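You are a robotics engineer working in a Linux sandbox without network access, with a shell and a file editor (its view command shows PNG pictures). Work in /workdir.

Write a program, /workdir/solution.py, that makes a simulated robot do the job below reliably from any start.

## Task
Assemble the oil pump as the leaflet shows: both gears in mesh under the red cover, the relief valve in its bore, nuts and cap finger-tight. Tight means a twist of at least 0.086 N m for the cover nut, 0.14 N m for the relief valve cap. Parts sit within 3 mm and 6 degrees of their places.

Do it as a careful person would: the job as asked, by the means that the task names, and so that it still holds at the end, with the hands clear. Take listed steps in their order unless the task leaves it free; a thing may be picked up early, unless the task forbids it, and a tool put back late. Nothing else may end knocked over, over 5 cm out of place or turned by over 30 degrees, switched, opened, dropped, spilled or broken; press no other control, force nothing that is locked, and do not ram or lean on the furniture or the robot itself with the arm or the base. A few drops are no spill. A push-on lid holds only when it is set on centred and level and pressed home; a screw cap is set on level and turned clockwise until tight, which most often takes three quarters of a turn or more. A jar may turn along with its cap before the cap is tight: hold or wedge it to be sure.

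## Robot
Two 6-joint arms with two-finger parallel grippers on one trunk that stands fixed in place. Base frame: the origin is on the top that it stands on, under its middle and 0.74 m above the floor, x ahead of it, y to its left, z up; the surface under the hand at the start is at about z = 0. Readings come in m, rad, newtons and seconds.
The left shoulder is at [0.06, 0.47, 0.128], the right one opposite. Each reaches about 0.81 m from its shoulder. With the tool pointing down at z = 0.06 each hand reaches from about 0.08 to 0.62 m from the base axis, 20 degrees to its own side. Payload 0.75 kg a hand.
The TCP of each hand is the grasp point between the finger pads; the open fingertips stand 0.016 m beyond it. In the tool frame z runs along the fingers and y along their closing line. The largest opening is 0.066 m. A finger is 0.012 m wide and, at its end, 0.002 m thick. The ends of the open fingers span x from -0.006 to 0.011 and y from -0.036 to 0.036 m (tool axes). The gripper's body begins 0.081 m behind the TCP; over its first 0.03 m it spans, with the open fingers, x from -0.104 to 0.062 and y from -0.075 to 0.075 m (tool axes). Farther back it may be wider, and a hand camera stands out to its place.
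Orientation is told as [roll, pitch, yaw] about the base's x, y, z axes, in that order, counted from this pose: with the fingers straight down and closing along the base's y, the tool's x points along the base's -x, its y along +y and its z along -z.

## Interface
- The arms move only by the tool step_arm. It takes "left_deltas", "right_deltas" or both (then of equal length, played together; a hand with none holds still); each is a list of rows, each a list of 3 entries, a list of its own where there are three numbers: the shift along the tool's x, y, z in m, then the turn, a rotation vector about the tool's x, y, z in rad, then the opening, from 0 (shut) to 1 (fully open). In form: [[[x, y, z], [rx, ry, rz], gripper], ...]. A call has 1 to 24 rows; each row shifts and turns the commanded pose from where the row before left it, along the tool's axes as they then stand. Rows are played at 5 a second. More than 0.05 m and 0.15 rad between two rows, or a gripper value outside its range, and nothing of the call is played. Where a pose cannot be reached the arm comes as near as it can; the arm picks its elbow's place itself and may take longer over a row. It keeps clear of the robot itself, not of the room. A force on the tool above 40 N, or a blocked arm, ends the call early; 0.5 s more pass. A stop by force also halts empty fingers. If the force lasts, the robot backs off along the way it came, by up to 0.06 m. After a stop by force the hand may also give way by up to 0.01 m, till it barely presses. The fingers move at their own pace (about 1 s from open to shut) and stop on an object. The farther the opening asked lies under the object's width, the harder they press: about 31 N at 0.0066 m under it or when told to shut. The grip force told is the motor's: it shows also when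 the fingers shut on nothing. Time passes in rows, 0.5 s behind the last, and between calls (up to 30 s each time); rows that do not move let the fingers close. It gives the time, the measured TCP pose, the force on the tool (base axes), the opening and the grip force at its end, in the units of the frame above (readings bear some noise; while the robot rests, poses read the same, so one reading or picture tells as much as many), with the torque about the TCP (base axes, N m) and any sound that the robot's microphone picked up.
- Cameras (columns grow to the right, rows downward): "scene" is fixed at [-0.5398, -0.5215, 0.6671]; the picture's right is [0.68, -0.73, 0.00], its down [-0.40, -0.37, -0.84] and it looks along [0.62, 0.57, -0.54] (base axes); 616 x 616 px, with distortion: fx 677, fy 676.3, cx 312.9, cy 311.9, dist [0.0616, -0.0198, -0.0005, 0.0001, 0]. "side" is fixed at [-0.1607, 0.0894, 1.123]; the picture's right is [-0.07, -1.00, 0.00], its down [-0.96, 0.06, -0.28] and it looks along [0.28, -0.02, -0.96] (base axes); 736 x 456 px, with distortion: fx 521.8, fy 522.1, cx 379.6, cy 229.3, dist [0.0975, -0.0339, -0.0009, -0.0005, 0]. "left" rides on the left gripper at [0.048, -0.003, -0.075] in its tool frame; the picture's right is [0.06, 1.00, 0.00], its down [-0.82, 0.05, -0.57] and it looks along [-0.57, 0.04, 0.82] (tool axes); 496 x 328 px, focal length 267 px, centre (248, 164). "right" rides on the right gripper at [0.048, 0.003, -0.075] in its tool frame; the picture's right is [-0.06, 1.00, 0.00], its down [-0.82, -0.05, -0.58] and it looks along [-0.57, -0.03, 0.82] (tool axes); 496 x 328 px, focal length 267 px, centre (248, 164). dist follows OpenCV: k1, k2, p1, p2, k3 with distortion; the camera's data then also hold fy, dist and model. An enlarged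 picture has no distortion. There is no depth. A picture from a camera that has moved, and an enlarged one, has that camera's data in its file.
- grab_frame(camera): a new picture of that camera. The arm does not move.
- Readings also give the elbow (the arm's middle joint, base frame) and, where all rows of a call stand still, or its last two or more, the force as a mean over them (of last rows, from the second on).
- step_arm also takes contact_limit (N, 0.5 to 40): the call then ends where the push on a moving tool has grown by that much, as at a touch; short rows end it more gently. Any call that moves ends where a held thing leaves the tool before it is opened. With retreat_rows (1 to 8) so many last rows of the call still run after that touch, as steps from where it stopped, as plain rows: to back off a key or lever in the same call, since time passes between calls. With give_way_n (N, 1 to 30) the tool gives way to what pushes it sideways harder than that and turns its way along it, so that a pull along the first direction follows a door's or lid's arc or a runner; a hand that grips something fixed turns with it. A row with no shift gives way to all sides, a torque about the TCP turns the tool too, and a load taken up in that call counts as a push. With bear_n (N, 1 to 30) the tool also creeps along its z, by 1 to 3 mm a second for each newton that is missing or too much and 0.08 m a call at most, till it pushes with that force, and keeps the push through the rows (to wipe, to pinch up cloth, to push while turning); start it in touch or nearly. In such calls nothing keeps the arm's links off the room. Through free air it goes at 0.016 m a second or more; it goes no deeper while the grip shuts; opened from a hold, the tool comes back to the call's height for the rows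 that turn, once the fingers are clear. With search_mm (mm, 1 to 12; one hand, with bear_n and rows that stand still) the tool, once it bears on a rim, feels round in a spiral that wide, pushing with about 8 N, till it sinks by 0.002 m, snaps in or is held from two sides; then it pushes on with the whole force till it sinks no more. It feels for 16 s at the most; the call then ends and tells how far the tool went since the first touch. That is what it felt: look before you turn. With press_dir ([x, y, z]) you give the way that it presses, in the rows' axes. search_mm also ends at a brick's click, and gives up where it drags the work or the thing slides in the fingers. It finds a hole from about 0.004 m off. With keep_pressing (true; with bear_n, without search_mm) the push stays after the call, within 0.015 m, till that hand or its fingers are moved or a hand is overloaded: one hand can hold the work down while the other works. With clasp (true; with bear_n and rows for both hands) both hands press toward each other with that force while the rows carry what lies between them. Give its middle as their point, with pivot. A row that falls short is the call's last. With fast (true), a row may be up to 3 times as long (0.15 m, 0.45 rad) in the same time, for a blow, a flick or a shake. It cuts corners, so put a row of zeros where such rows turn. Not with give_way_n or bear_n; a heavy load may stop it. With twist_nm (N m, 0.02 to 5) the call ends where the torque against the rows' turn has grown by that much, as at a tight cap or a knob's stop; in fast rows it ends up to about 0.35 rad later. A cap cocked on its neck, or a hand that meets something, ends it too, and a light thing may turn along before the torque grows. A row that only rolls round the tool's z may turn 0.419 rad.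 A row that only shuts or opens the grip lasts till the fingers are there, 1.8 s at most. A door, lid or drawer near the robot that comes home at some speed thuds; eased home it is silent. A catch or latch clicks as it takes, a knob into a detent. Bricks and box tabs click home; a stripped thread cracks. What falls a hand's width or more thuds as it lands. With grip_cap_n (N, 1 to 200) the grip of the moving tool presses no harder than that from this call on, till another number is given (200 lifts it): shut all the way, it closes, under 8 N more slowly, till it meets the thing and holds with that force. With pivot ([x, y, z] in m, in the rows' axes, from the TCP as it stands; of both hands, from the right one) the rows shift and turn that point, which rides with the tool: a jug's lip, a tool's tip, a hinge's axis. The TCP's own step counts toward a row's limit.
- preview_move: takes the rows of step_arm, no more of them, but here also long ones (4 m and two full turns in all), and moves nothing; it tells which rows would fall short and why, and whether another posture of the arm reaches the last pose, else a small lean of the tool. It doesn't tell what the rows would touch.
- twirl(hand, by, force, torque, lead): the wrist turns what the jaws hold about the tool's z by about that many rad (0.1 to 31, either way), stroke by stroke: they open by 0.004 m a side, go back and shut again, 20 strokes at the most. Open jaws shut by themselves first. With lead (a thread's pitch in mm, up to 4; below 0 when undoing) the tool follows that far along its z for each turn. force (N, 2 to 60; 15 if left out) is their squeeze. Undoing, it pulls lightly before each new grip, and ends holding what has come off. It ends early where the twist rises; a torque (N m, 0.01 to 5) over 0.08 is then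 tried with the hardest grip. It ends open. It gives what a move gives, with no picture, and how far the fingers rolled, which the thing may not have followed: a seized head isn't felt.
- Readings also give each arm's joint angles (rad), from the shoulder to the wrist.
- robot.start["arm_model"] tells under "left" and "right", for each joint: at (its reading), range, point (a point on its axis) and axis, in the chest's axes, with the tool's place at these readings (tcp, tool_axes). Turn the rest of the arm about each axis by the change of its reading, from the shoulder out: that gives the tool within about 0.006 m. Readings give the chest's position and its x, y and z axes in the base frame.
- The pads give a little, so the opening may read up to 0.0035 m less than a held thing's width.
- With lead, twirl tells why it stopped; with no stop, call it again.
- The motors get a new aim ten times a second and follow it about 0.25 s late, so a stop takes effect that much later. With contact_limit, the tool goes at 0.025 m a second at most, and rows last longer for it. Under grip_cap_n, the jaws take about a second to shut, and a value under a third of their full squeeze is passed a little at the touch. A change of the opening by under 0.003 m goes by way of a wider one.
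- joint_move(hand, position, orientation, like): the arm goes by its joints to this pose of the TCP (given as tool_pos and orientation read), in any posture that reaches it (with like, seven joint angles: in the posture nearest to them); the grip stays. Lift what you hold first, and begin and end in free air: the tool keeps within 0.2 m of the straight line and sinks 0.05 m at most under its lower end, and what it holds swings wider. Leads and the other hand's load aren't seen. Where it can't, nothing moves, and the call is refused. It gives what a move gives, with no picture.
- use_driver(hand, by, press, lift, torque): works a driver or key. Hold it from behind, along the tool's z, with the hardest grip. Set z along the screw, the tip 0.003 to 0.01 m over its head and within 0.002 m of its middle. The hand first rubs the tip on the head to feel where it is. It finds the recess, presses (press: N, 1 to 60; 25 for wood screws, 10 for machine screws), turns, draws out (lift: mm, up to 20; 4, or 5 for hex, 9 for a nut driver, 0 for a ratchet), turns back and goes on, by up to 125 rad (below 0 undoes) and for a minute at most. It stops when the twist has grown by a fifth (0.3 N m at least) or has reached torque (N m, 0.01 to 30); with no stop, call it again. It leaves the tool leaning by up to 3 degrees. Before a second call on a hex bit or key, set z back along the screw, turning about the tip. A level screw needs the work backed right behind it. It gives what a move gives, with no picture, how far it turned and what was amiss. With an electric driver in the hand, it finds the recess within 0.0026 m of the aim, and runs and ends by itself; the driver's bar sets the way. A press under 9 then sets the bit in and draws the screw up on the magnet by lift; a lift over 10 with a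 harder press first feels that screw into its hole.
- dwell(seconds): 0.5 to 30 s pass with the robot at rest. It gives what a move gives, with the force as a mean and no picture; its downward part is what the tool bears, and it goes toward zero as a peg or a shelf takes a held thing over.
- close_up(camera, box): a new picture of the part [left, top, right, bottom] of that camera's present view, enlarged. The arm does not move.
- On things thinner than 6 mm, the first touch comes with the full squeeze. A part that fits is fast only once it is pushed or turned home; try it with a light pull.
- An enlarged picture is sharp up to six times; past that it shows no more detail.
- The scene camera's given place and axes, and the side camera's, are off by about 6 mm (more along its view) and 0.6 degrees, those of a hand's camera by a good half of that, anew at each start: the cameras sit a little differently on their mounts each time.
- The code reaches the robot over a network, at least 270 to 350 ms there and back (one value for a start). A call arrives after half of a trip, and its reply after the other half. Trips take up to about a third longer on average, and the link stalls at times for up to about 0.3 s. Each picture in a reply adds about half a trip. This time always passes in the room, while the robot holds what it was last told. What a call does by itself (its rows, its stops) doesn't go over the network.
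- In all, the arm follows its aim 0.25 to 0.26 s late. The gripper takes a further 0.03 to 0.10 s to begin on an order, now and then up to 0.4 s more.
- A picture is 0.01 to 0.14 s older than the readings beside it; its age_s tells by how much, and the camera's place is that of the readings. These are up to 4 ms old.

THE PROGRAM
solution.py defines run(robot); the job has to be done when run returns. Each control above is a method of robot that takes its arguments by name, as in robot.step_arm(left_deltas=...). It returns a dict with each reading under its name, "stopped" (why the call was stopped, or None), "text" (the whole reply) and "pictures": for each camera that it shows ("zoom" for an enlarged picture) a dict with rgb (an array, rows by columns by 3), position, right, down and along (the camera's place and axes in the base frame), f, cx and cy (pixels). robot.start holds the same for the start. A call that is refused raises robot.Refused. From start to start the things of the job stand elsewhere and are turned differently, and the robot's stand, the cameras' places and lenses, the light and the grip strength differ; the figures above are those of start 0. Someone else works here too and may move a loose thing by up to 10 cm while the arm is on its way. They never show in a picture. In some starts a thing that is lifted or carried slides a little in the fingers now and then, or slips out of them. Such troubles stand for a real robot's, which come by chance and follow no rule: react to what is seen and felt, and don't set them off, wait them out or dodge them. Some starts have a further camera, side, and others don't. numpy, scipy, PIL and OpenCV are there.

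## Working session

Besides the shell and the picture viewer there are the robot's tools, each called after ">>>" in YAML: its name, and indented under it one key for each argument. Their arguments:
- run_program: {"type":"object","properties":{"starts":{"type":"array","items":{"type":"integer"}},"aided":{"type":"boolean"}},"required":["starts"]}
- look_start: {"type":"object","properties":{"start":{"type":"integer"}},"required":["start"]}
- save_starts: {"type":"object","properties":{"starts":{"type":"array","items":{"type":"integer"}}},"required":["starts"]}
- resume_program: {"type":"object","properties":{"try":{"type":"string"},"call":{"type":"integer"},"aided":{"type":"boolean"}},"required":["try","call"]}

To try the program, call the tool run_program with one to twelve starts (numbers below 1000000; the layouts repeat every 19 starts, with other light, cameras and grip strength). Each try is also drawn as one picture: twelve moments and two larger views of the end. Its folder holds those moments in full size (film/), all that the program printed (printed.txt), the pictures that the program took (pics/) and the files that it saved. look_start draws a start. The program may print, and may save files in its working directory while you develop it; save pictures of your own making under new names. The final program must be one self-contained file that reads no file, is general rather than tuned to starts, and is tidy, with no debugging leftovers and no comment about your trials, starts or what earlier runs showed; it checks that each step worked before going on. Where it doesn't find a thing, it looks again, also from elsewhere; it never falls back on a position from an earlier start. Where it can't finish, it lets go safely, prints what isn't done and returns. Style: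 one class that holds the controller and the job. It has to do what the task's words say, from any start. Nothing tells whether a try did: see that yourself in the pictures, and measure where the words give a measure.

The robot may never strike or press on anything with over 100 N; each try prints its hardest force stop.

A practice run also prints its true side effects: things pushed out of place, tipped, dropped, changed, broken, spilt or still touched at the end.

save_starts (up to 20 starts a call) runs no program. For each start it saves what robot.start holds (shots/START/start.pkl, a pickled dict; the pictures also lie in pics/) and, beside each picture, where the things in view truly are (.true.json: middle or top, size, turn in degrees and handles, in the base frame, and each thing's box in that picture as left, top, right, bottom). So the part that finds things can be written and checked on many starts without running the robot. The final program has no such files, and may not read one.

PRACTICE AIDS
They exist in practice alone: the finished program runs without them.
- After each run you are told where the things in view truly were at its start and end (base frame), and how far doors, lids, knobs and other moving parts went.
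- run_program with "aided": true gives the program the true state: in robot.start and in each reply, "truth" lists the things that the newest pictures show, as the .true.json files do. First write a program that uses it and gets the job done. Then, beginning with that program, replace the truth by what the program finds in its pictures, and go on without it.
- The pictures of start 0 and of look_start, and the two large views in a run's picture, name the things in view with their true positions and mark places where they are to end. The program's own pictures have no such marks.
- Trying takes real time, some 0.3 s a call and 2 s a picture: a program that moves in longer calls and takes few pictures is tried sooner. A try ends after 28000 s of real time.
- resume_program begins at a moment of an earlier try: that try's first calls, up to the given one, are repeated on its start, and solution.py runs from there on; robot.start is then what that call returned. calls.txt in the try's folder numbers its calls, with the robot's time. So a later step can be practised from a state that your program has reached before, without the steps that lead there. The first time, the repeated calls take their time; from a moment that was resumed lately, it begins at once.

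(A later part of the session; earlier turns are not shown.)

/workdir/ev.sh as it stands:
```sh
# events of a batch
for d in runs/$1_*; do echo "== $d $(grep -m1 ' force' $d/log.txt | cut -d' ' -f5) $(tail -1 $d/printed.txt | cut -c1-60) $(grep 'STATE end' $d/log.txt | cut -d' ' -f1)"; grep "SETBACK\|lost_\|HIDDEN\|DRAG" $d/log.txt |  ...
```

>>> run_program:
  starts: [60,50,53,20,33,17,61,62,63,64,66,67]
  aided: true

```text
start 60: the program ran to its end; ended at 1128 s after 660 calls; force stops 0; side effects: none; picture: runs/030_start60/film.png
truly, at the start (base frame, m): oil pump body middle [0.094, -0.198, 0.039], turned 147.0 degrees; drive gear middle [0.085, -0.016, 0.035], turned 67.0 degrees; idler gear middle [0.236, 0.399, 0.025], turned 71.0 degrees; pump cover middle [0.129, 0.204, 0.013], turned 170.0 degrees; relief plunger middle [0.272, -0.032, 0.018], turned 49.0 degrees; relief spring middle [0.143, -0.085, 0.014], turned -3.0 degrees; cover nut middle [0.119, -0.362, 0.006], turned 52.0 degrees; cover nut middle [0.39, -0.204, 0.006], turned 2.0 degrees; relief valve cap middle [0.235, 0.025, 0.017], turned -41.0 degrees; leaflet middle [0.447, 0.059, 0.133], turned -80.0 degrees; duct tape middle [0.5, -0.35, 0.024], turned -78.0 degrees
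truly, at the end (base frame, m): oil pump body middle [0.093, -0.207, 0.039], turned 145.0 degrees; drive gear middle [0.113, -0.207, 0.047], turned -155.0 degrees; idler gear middle [0.085, -0.187, 0.037], turned -78.0 degrees; pump cover middle [0.099, -0.196, 0.061], turned 145.0 degrees; relief plunger middle [0.071, -0.238, 0.052], turned 42.0 degrees; cover nut middle [0.059, -0.169, 0.067], turned -36.0 degrees; cover nut middle [0.139, -0.225, 0.067], turned -138.0 degrees; relief valve cap middle [0.071, -0.238, 0.065], turned -41.0 degrees; duct tape middle [0.5, -0.35, 0.024], turned -78.0 degrees; leaflet middle [0.447, 0.059, 0.133], turned -80.0 degrees
The oil pump is assembled.

start 50: the program ran to its end; ended at 1019 s after 590 calls; force stops 0; side effects: none; picture: runs/030_start50/film.png
truly, at the start (base frame, m): oil pump body middle [0.193, 0.005, 0.039], turned 12.0 degrees; drive gear middle [0.279, 0.379, 0.035], turned -128.0 degrees; idler gear middle [0.101, 0.198, 0.025], turned -76.0 degrees; pump cover middle [0.101, 0.289, 0.013], turned 7.0 degrees; relief plunger middle [0.258, 0.131, 0.018], turned -104.0 degrees; relief spring middle [0.041, -0.094, 0.014], turned 72.0 degrees; cover nut middle [-0.003, -0.216, 0.006], turned -84.0 degrees; cover nut middle [0.099, -0.126, 0.006], turned 53.0 degrees; relief valve cap middle [0.275, -0.154, 0.017], turned -123.0 degrees; leaflet middle [0.455, 0.107, 0.133], turned -91.0 degrees; duct tape middle [0.5, -0.35, 0.024], turned -78.0 degrees
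truly, at the end (base frame, m): oil pump body middle [0.19, 0.008, 0.039], turned 16.0 degrees; drive gear middle [0.176, -0.008, 0.047], turned -104.0 degrees; idler gear middle [0.21, 0.002, 0.037], turned -134.0 degrees; pump cover middle [0.193, -0.003, 0.061], turned 16.0 degrees; relief plunger middle [0.179, 0.045, 0.052], turned -122.0 degrees; relief spring middle [0.18, 0.046, 0.062], turned 66.0 degrees; cover nut middle [0.24, 0.01, 0.067], turned 1.0 degrees; cover nut middle [0.146, -0.016, 0.068], turned -56.0 degrees; relief valve cap middle [0.179, 0.045, 0.065], turned 129.0 degrees; duct tape middle [0.5, -0.35, 0.024], turned -78.0 degrees; leaflet middle [0.455, 0.107, 0.133], turned -91.0 degrees
The oil pump is assembled.

start 53: the program ran to its end; ended at 1065 s after 613 calls; force stops 0; side effects: none; picture: runs/030_start53/film.png
truly, at the start (base frame, m): oil pump body middle [0.139, 0.136, 0.039], turned -126.0 degrees; drive gear middle [0.102, 0.312, 0.02], turned 98.0 degrees; idler gear middle [0.273, 0.376, 0.025], turned 24.0 degrees; pump cover middle [0.014, 0.3, 0.013], turned 97.0 degrees; relief plunger middle [0.172, -0.053, 0.018], turned 124.0 degrees; relief spring middle [-0.005, -0.179, 0.014], turned 25.0 degrees; cover nut middle [0.108, -0.008, 0.006], turned -121.0 degrees; cover nut middle [0.04, -0.093, 0.006], turned -117.0 degrees; relief valve cap middle [0.066, -0.267, 0.017], turned -18.0 degrees; leaflet middle [0.445, 0.03, 0.133], turned -87.0 degrees; duct tape middle [0.5, -0.35, 0.024], turned -78.0 degrees
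truly, at the end (base frame, m): oil pump body middle [0.139, 0.139, 0.039], turned -125.0 degrees; drive gear middle [0.139, 0.16, 0.047], turned 39.0 degrees; idler gear middle [0.119, 0.131, 0.037], turned 88.0 degrees; pump cover middle [0.129, 0.146, 0.061], turned -125.0 degrees; relief plunger middle [0.17, 0.116, 0.052], turned -2.0 degrees; relief spring middle [0.171, 0.117, 0.062], turned -159.0 degrees; cover nut middle [0.102, 0.105, 0.068], turned -88.0 degrees; cover nut middle [0.158, 0.185, 0.067], turned 174.0 degrees; relief valve cap middle [0.171, 0.117, 0.065], turned 104.0 degrees; duct tape middle [0.5, -0.35, 0.024], turned -78.0 degrees
The oil pump is assembled.

start 20: the program ran to its end; ended at 1237 s after 755 calls; force stops 0; side effects: none; picture: runs/030_start20/film.png
truly, at the start (base frame, m): oil pump body middle [0.045, -0.3, 0.039], turned -169.0 degrees; drive gear middle [0.123, 0.179, 0.035], turned 133.0 degrees; idler gear middle [0.328, 0.267, 0.025], turned 109.0 degrees; pump cover middle [0.147, 0.014, 0.013], turned -90.0 degrees; relief plunger middle [0.233, -0.04, 0.018], turned 51.0 degrees; relief spring middle [0.171, -0.253, 0.014], turned 118.0 degrees; cover nut middle [0.231, -0.192, 0.006], turned 90.0 degrees; cover nut middle [0.27, -0.044, 0.006], turned -165.0 degrees; relief valve cap middle [0.111, -0.117, 0.017], turned -32.0 degrees; duct tape middle [0.5, -0.35, 0.024], turned -78.0 degrees
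truly, at the end (base frame, m): oil pump body middle [0.043, -0.277, 0.039], turned -170.0 degrees; drive gear middle [0.058, -0.263, 0.047], turned -14.0 degrees; idler gear middle [0.023, -0.269, 0.037], turned 87.0 degrees; pump cover middle [0.041, -0.266, 0.061], turned -170.0 degrees; relief plunger middle [0.049, -0.315, 0.052], turned 60.0 degrees; relief spring middle [0.05, -0.314, 0.062], turned 136.0 degrees; cover nut middle [0.089, -0.258, 0.067], turned 161.0 degrees; cover nut middle [-0.008, -0.274, 0.067], turned 9.0 degrees; relief valve cap middle [0.049, -0.315, 0.065], turned -42.0 degrees; duct tape middle [0.5, -0.35, 0.024], turned -78.0 degrees
The oil pump is assembled.

start 33: the program ran to its end; ended at 920 s after 554 calls; force stops 0; side effects: none; picture: runs/030_start33/film.png
truly, at the start (base frame, m): oil pump body middle [0.144, -0.109, 0.039], turned -71.0 degrees; drive gear middle [0.149, 0.015, 0.035], turned 153.0 degrees; idler gear middle [0.252, 0.035, 0.025], turned 119.0 degrees; pump cover middle [0.014, 0.268, 0.013], turned -47.0 degrees; relief plunger middle [0.249, -0.228, 0.018], turned 92.0 degrees; relief spring middle [0.046, -0.32, 0.014], turned 60.0 degrees; cover nut middle [0.17, -0.35, 0.006], turned -70.0 degrees; cover nut middle [0.02, -0.124, 0.006], turned -176.0 degrees; relief valve cap middle [0.153, -0.276, 0.017], turned 54.0 degrees; duct tape middle [0.5, -0.45, 0.024], turned -78.0 degrees
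truly, at the end (base frame, m): oil pump body middle [0.143, -0.117, 0.039], turned -73.0 degrees; drive gear middle [0.127, -0.104, 0.047], turned 32.0 degrees; idler gear middle [0.137, -0.138, 0.037], turned 128.0 degrees; pump cover middle [0.132, -0.121, 0.061], turned -73.0 degrees; relief plunger middle [0.179, -0.106, 0.052], turned -171.0 degrees; relief spring middle [0.179, -0.107, 0.062], turned 150.0 degrees; cover nut middle [0.146, -0.167, 0.067], turned -59.0 degrees; cover nut middle [0.118, -0.074, 0.067], turned 33.0 degrees; relief valve cap middle [0.18, -0.106, 0.065], turned -174.0 degrees; duct tape middle [0.5, -0.45, 0.024], turned -78.0 degrees
The oil pump is assembled.

start 17: the program ran to its end; ended at 1267 s after 739 calls; force stops 1, the hardest at 43 N; side effects: none; picture: runs/030_start17/film.png
truly, at the start (base frame, m): oil pump body middle [0.121, -0.161, 0.039], turned 156.0 degrees; drive gear middle [0.098, 0.16, 0.018], turned -96.0 degrees; idler gear middle [0.157, 0.283, 0.025], turned 51.0 degrees; pump cover middle [0.048, 0.21, 0.013], turned -116.0 degrees; relief plunger middle [0.202, -0.018, 0.018], turned 38.0 degrees; relief spring middle [0.081, 0.051, 0.014], turned -156.0 degrees; cover nut middle [0.234, -0.239, 0.006], turned -1.0 degrees; cover nut middle [0.201, -0.408, 0.006], turned 93.0 degrees; relief valve cap middle [0.213, -0.305, 0.017], turned -87.0 degrees; duct tape middle [0.5, -0.45, 0.024], turned -78.0 degrees
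truly, at the end (base frame, m): oil pump body middle [0.121, -0.171, 0.039], turned 154.0 degrees; drive gear middle [0.142, -0.168, 0.047], turned 34.0 degrees; idler gear middle [0.11, -0.152, 0.037], turned -69.0 degrees; pump cover middle [0.126, -0.16, 0.061], turned 154.0 degrees; relief plunger middle [0.103, -0.205, 0.052], turned 90.0 degrees; relief spring middle [0.104, -0.205, 0.062], turned -78.0 degrees; cover nut middle [0.17, -0.182, 0.068], turned -66.0 degrees; cover nut middle [0.082, -0.139, 0.067], turned 5.0 degrees; relief valve cap middle [0.104, -0.205, 0.065], turned 56.0 degrees; duct tape middle [0.5, -0.45, 0.024], turned -78.0 degrees; leaflet middle [0.391, -0.085, 0.133], turned -100.0 degrees
The oil pump is assembled.

start 61: the program ran to its end; ended at 1145 s after 628 calls; force stops 0; side effects: none; picture: runs/030_start61/film.png
truly, at the start (base frame, m): oil pump body middle [0.152, -0.289, 0.039], turned -172.0 degrees; drive gear middle [0.159, 0.113, 0.035], turned 33.0 degrees; idler gear middle [0.297, 0.398, 0.025], turned -116.0 degrees; pump cover middle [0.053, 0.256, 0.013], turned 173.0 degrees; relief plunger middle [0.112, 0.061, 0.018], turned -175.0 degrees; relief spring middle [0.302, -0.248, 0.014], turned -60.0 degrees; cover nut middle [0.006, -0.136, 0.006], turned 123.0 degrees; cover nut middle [0.214, -0.011, 0.006], turned 26.0 degrees; relief valve cap middle [0.13, -0.073, 0.017], turned 128.0 degrees; duct tape middle [0.5, -0.35, 0.024], turned -78.0 degrees; leaflet middle [0.435, 0.082, 0.133], turned -108.0 degrees
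truly, at the end (base frame, m): oil pump body middle [0.147, -0.264, 0.039], turned -173.0 degrees; drive gear middle [0.162, -0.25, 0.047], turned 7.0 degrees; idler gear middle [0.128, -0.255, 0.037], turned 134.0 degrees; pump cover middle [0.145, -0.253, 0.061], turned -173.0 degrees; relief plunger middle [0.151, -0.302, 0.052], turned -169.0 degrees; relief spring middle [0.151, -0.302, 0.062], turned 11.0 degrees; cover nut middle [0.194, -0.246, 0.067], turned -159.0 degrees; cover nut middle [0.097, -0.258, 0.067], turned -50.0 degrees; relief valve cap middle [0.151, -0.302, 0.065], turned 153.0 degrees; duct tape middle [0.5, -0.35, 0.024], turned -78.0 degrees; leaflet middle [0.435, 0.082, 0.133], turned -108.0 degrees
The oil pump is assembled.

start 62: the program ran to its end; ended at 1054 s after 569 calls; force stops 0; side effects: none; picture: runs/030_start62/film.png
truly, at the start (base frame, m): oil pump body middle [0.181, 0.042, 0.039], turned -132.0 degrees; drive gear middle [0.188, 0.178, 0.035], turned -6.0 degrees; idler gear middle [0.003, 0.226, 0.025], turned 106.0 degrees; pump cover middle [0.101, 0.254, 0.013], turned 74.0 degrees; relief plunger middle [0.118, -0.206, 0.018], turned 131.0 degrees; relief spring middle [0.033, -0.115, 0.014], turned 91.0 degrees; cover nut middle [0.225, -0.075, 0.006], turned 115.0 degrees; cover nut middle [0.068, -0.33, 0.006], turned 70.0 degrees; relief valve cap middle [0.126, -0.101, 0.017], turned 77.0 degrees; leaflet middle [0.436, 0.095, 0.133], turned -89.0 degrees; duct tape middle [0.5, -0.35, 0.024], turned -78.0 degrees
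truly, at the end (base frame, m): oil pump body middle [0.18, 0.047, 0.039], turned -131.0 degrees; drive gear middle [0.183, 0.067, 0.047], turned -15.0 degrees; idler gear middle [0.16, 0.041, 0.037], turned -122.0 degrees; pump cover middle [0.171, 0.054, 0.061], turned -131.0 degrees; relief plunger middle [0.208, 0.022, 0.052], turned -167.0 degrees; relief spring middle [0.208, 0.022, 0.062], turned -61.0 degrees; cover nut middle [0.203, 0.091, 0.067], turned 108.0 degrees; cover nut middle [0.139, 0.018, 0.067], turned -60.0 degrees; relief valve cap middle [0.208, 0.021, 0.065], turned 110.0 degrees; duct tape middle [0.5, -0.35, 0.024], turned -78.0 degrees; leaflet middle [0.436, 0.095, 0.133], turned -89.0 degrees
The oil pump is assembled.

start 63: the program ran to its end; ended at 954 s after 557 calls; force stops 0; side effects: none; picture: runs/030_start63/film.png
truly, at the start (base frame, m): oil pump body middle [0.133, -0.113, 0.039], turned 90.0 degrees; drive gear middle [0.087, 0.053, 0.035], turned -175.0 degrees; idler gear middle [0.219, 0.064, 0.025], turned -129.0 degrees; pump cover middle [0.097, 0.268, 0.013], turned -115.0 degrees; relief plunger middle [0.212, -0.437, 0.018], turned 139.0 degrees; relief spring middle [0.105, -0.251, 0.014], turned 21.0 degrees; cover nut middle [0.021, -0.313, 0.006], turned 177.0 degrees; cover nut middle [0.109, -0.21, 0.006], turned 121.0 degrees; relief valve cap middle [0.231, -0.026, 0.017], turned -76.0 degrees; duct tape middle [0.5, -0.45, 0.024], turned -78.0 degrees; leaflet middle [0.441, 0.007, 0.133], turned -83.0 degrees
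truly, at the end (base frame, m): oil pump body middle [0.131, -0.114, 0.039], turned 89.0 degrees; drive gear middle [0.143, -0.131, 0.047], turned -130.0 degrees; idler gear middle [0.143, -0.096, 0.037], turned 38.0 degrees; pump cover middle [0.143, -0.114, 0.061], turned 90.0 degrees; relief plunger middle [0.093, -0.113, 0.052], turned 140.0 degrees; relief spring middle [0.093, -0.113, 0.062], turned -38.0 degrees; cover nut middle [0.144, -0.065, 0.067], turned -29.0 degrees; cover nut middle [0.142, -0.163, 0.067], turned 106.0 degrees; relief valve cap middle [0.093, -0.113, 0.065], turned -114.0 degrees; duct tape middle [0.5, -0.45, 0.024], turned -78.0 degrees
The oil pump is assembled.

start 64: the program ran to its end; ended at 1074 s after 586 calls; force stops 0; side effects: none; picture: runs/030_start64/film.png
truly, at the start (base frame, m): oil pump body middle [0.124, 0.108, 0.039], turned -84.0 degrees; drive gear middle [0.103, -0.03, 0.035], turned -17.0 degrees; idler gear middle [0.249, 0.239, 0.025], turned 165.0 degrees; pump cover middle [0.046, 0.316, 0.013], turned -1.0 degrees; relief plunger middle [0.32, -0.282, 0.018], turned -134.0 degrees; relief spring middle [0.297, 0.083, 0.014], turned 173.0 degrees; cover nut middle [0.142, -0.159, 0.006], turned -72.0 degrees; cover nut middle [0.183, -0.017, 0.006], turned 153.0 degrees; relief valve cap middle [0.233, -0.088, 0.017], turned -20.0 degrees; leaflet middle [0.432, 0.009, 0.133], turned -93.0 degrees; duct tape middle [0.5, -0.35, 0.024], turned -78.0 degrees
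truly, at the end (base frame, m): oil pump body middle [0.124, 0.112, 0.039], turned -84.0 degrees; drive gear middle [0.111, 0.127, 0.047], turned -87.0 degrees; idler gear middle [0.114, 0.093, 0.037], turned -63.0 degrees; pump cover middle [0.113, 0.11, 0.061], turned -85.0 degrees; relief plunger middle [0.163, 0.115, 0.052], turned 172.0 degrees; relief spring middle [0.163, 0.115, 0.062], turned -167.0 degrees; cover nut middle [0.117, 0.062, 0.067], turned -55.0 degrees; cover nut middle [0.108, 0.159, 0.067], turned 142.0 degrees; relief valve cap middle [0.162, 0.115, 0.065], turned 10.0 degrees; duct tape middle [0.5, -0.35, 0.024], turned -78.0 degrees
The oil pump is assembled.

start 66: the program ran to its end; ended at 1127 s after 619 calls; force stops 0; side effects: none; picture: runs/030_start66/film.png
truly, at the start (base frame, m): oil pump body middle [0.053, -0.165, 0.039], turned 16.0 degrees; drive gear middle [0.25, 0.159, 0.035], turned -86.0 degrees; idler gear middle [0.14, 0.105, 0.025], turned -156.0 degrees; pump cover middle [0.139, 0.334, 0.013], turned 96.0 degrees; relief plunger middle [0.163, -0.27, 0.018], turned -125.0 degrees; relief spring middle [0.027, -0.307, 0.014], turned -66.0 degrees; cover nut middle [0.217, -0.024, 0.006], turned 146.0 degrees; cover nut middle [0.228, -0.092, 0.006], turned -35.0 degrees; relief valve cap middle [0.158, -0.051, 0.017], turned -8.0 degrees; duct tape middle [0.5, -0.35, 0.024], turned -78.0 degrees
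truly, at the end (base frame, m): oil pump body middle [0.052, -0.174, 0.039], turned 16.0 degrees; drive gear middle [0.039, -0.19, 0.047], turned -152.0 degrees; idler gear middle [0.073, -0.18, 0.037], turned -50.0 degrees; pump cover middle [0.055, -0.185, 0.061], turned 16.0 degrees; relief plunger middle [0.042, -0.137, 0.052], turned 127.0 degrees; relief spring middle [0.042, -0.137, 0.062], turned 132.0 degrees; cover nut middle [0.103, -0.172, 0.067], turned -135.0 degrees; cover nut middle [0.009, -0.199, 0.068], turned 125.0 degrees; relief valve cap middle [0.042, -0.137, 0.065], turned -96.0 degrees; duct tape middle [0.5, -0.35, 0.024], turned -78.0 degrees
The oil pump is assembled.

start 67: the program ran to its end; ended at 2232 s after 1409 calls; force stops 0; side effects: none; picture: runs/030_start67/film.png
truly, at the start (base frame, m): oil pump body middle [0.172, 0.052, 0.039], turned -84.0 degrees; drive gear middle [0.111, 0.313, 0.02], turned 88.0 degrees; idler gear middle [0.313, 0.318, 0.025], turned 16.0 degrees; pump cover middle [0.079, 0.215, 0.013], turned 165.0 degrees; relief plunger middle [0.028, -0.277, 0.018], turned -177.0 degrees; relief spring middle [0.207, -0.072, 0.014], turned -75.0 degrees; cover nut middle [0.052, -0.096, 0.006], turned 31.0 degrees; cover nut middle [0.157, -0.234, 0.006], turned -33.0 degrees; relief valve cap middle [0.109, -0.349, 0.017], turned 127.0 degrees; leaflet middle [0.382, -0.086, 0.133], turned -89.0 degrees; duct tape middle [0.5, -0.4, 0.024], turned -78.0 degrees
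truly, at the end (base frame, m): oil pump body middle [0.172, 0.051, 0.039], turned -84.0 degrees; drive gear middle [0.159, 0.066, 0.047], turned 52.0 degrees; idler gear middle [0.163, 0.032, 0.037], turned 124.0 degrees; pump cover middle [0.199, 0.104, 0.05], turned -151.0 degrees; relief plunger middle [0.028, -0.277, 0.018], turned -177.0 degrees; relief spring middle [0.207, -0.072, 0.014], turned -75.0 degrees; cover nut middle [0.052, -0.096, 0.006], turned 31.0 degrees; cover nut middle [0.157, -0.234, 0.006], turned -33.0 degrees; relief valve cap middle [0.109, -0.349, 0.017], turned 127.0 degrees; duct tape middle [0.5, -0.4, 0.024], turned -78.0 degrees; leaflet middle [0.382, -0.086, 0.133], turned -89.0 degrees
Not done: cover, nut, nut, plunger, spring, cap; the cover cannot be found.
```

```bash
cd /workdir && ls && ls runs | tail -15 && wc -l src/*.py && sh ev.sh 030
```

```text
__pycache__
dbg.py
dev.py
dr.py
drop.py
ed.py
ev.sh
exp1.py
exp10.py
exp11.py
exp2.py
exp3.py
exp4.py
exp5.py
exp6.py
exp7.py
exp8.py
exp9.py
fake.py
fin.sh
fric.py
full.py
hs.py
layouts.txt
lg.sh
mk.sh
mont.py
mv.py
pics
plot.py
rect.py
runs
seg.sh
shots
skip.py
solution.py
src
start0
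t1.py
t10.py
t11.py
t12.py
t13.py
t14.py
t15.py
t16.py
t17.py
t18.py
t19.py
t2.py
t20.py
t21.py
t22.py
t23.py
t24.py
t25.py
t26.py
t27.py
t28.py
t29.py
t3.py
t30.py
t31.py
t32.py
t33.py
t34.py
t35.py
t36.py
t37.py
t4.py
t5.py
t6.py
t7.py
t8.py
t9.py
tmp
tw.py
var.py
029_start57
029_start58
029_start60
030_start17
030_start20
030_start33
030_start50
030_start53
030_start60
030_start61
030_start62
030_start63
030_start64
030_start66
030_start67
   112 src/a_geom.py
   285 src/b_shapes.py
   190 src/c_view.py
   298 src/d_arm.py
   141 src/e_find.py
   295 src/f_bench.py
   735 src/g_job.py
  2056 total
== runs/030_start17 28.0 The oil pump is assembled. 739:1267/1980
118:266/479 SETBACK the left arm was stopped: stopped in row 9 (left hand): the held thing left the tool; the commanded 
525:939/1464 SETBACK the right arm was stopped: stopped in row 3 (right hand): the force on the tool passed its limit at
567:993/1571 SETBACK the plunger did not go in
== runs/030_start20 33.1 The oil pump is assembled. 755:1236/2072
48:100/252 DRAG right [  47.1  -259.27    0.  ] 162.139
== runs/030_start33 20.8 The oil pump is assembled. 554:920/1612
== runs/030_start50 24.0 The oil pump is assembled. 590:1019/1703
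== runs/030_start53 33.1 The oil pump is assembled. 613:1065/1748
== runs/030_start60 27.4 The oil pump is assembled. 660:1128/1852
56:134/302 #27 lost_drive share 0.005 622 T [ 71.48 -30.35   1.49] yaw 66.1 tilt 3.7 lm 7
58:134/317 SETBACK the drive was not where it had been
175:346/573 SETBACK the left arm was stopped: stopped in row 10 (left hand): the held thing left the tool; the commanded
== runs/030_start61 32.4 The oil pump is assembled. 628:1145/1948
75:207/484 SETBACK a part has shifted in the fingers
88:228/515 #41 lost_body share 0.201 738 T [ 153.12 -272.78   -4.54] yaw -176.1 tilt 5.3 lm 6
90:228/520 SETBACK the body was not where it had been
108:255/560 DRAG right [ 149.89 -246.83    0.  ] 80.206
223:481/820 HIDDEN body
== runs/030_start62 22.8 The oil pump is assembled. 569:1054/1895
53:137/328 #26 lost_drive share 0.052 600 T [172.65 188.94   3.28] yaw 153.9 tilt 4.2 lm 6
55:137/359 SETBACK the drive was not where it had been
== runs/030_start63 33.1 The oil pump is assembled. 557:954/1732
== runs/030_start64 32.8 The oil pump is assembled. 586:1074/1966
== runs/030_start66 24.3 The oil pump is assembled. 619:1127/1983
157:346/679 SETBACK the cover has left the fingers
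== runs/030_start67 33.0 Not done: cover, nut, nut, plunger, spring, cap; the cover c 1409:2232/3183
83:251/602 SETBACK the drive calls for another grip
105:306/682 #31 lost_drive share 0.34 723 T [ 53.73 123.66   5.63] yaw 43.7 tilt 43.7 lm None
139:380/775 #43 lost_idler share 0.117 625 T [133.64 285.45   7.15] yaw 89.0 tilt 91.4 lm None
150:380/810 SETBACK the idler was not where it had been
226:511/946 SETBACK the cover did not go in
261:553/1003 SETBACK the cover did not go in
302:603/1078 SETBACK the cover did not go in
339:648/1143 SETBACK the cover did not go in
373:693/1210 SETBACK the cover is not on its seat
375:697/1214 #111 lost_cover share 0.31 200 T [178.27  92.44  28.07] yaw -139.6 tilt 3.7 lm None
```

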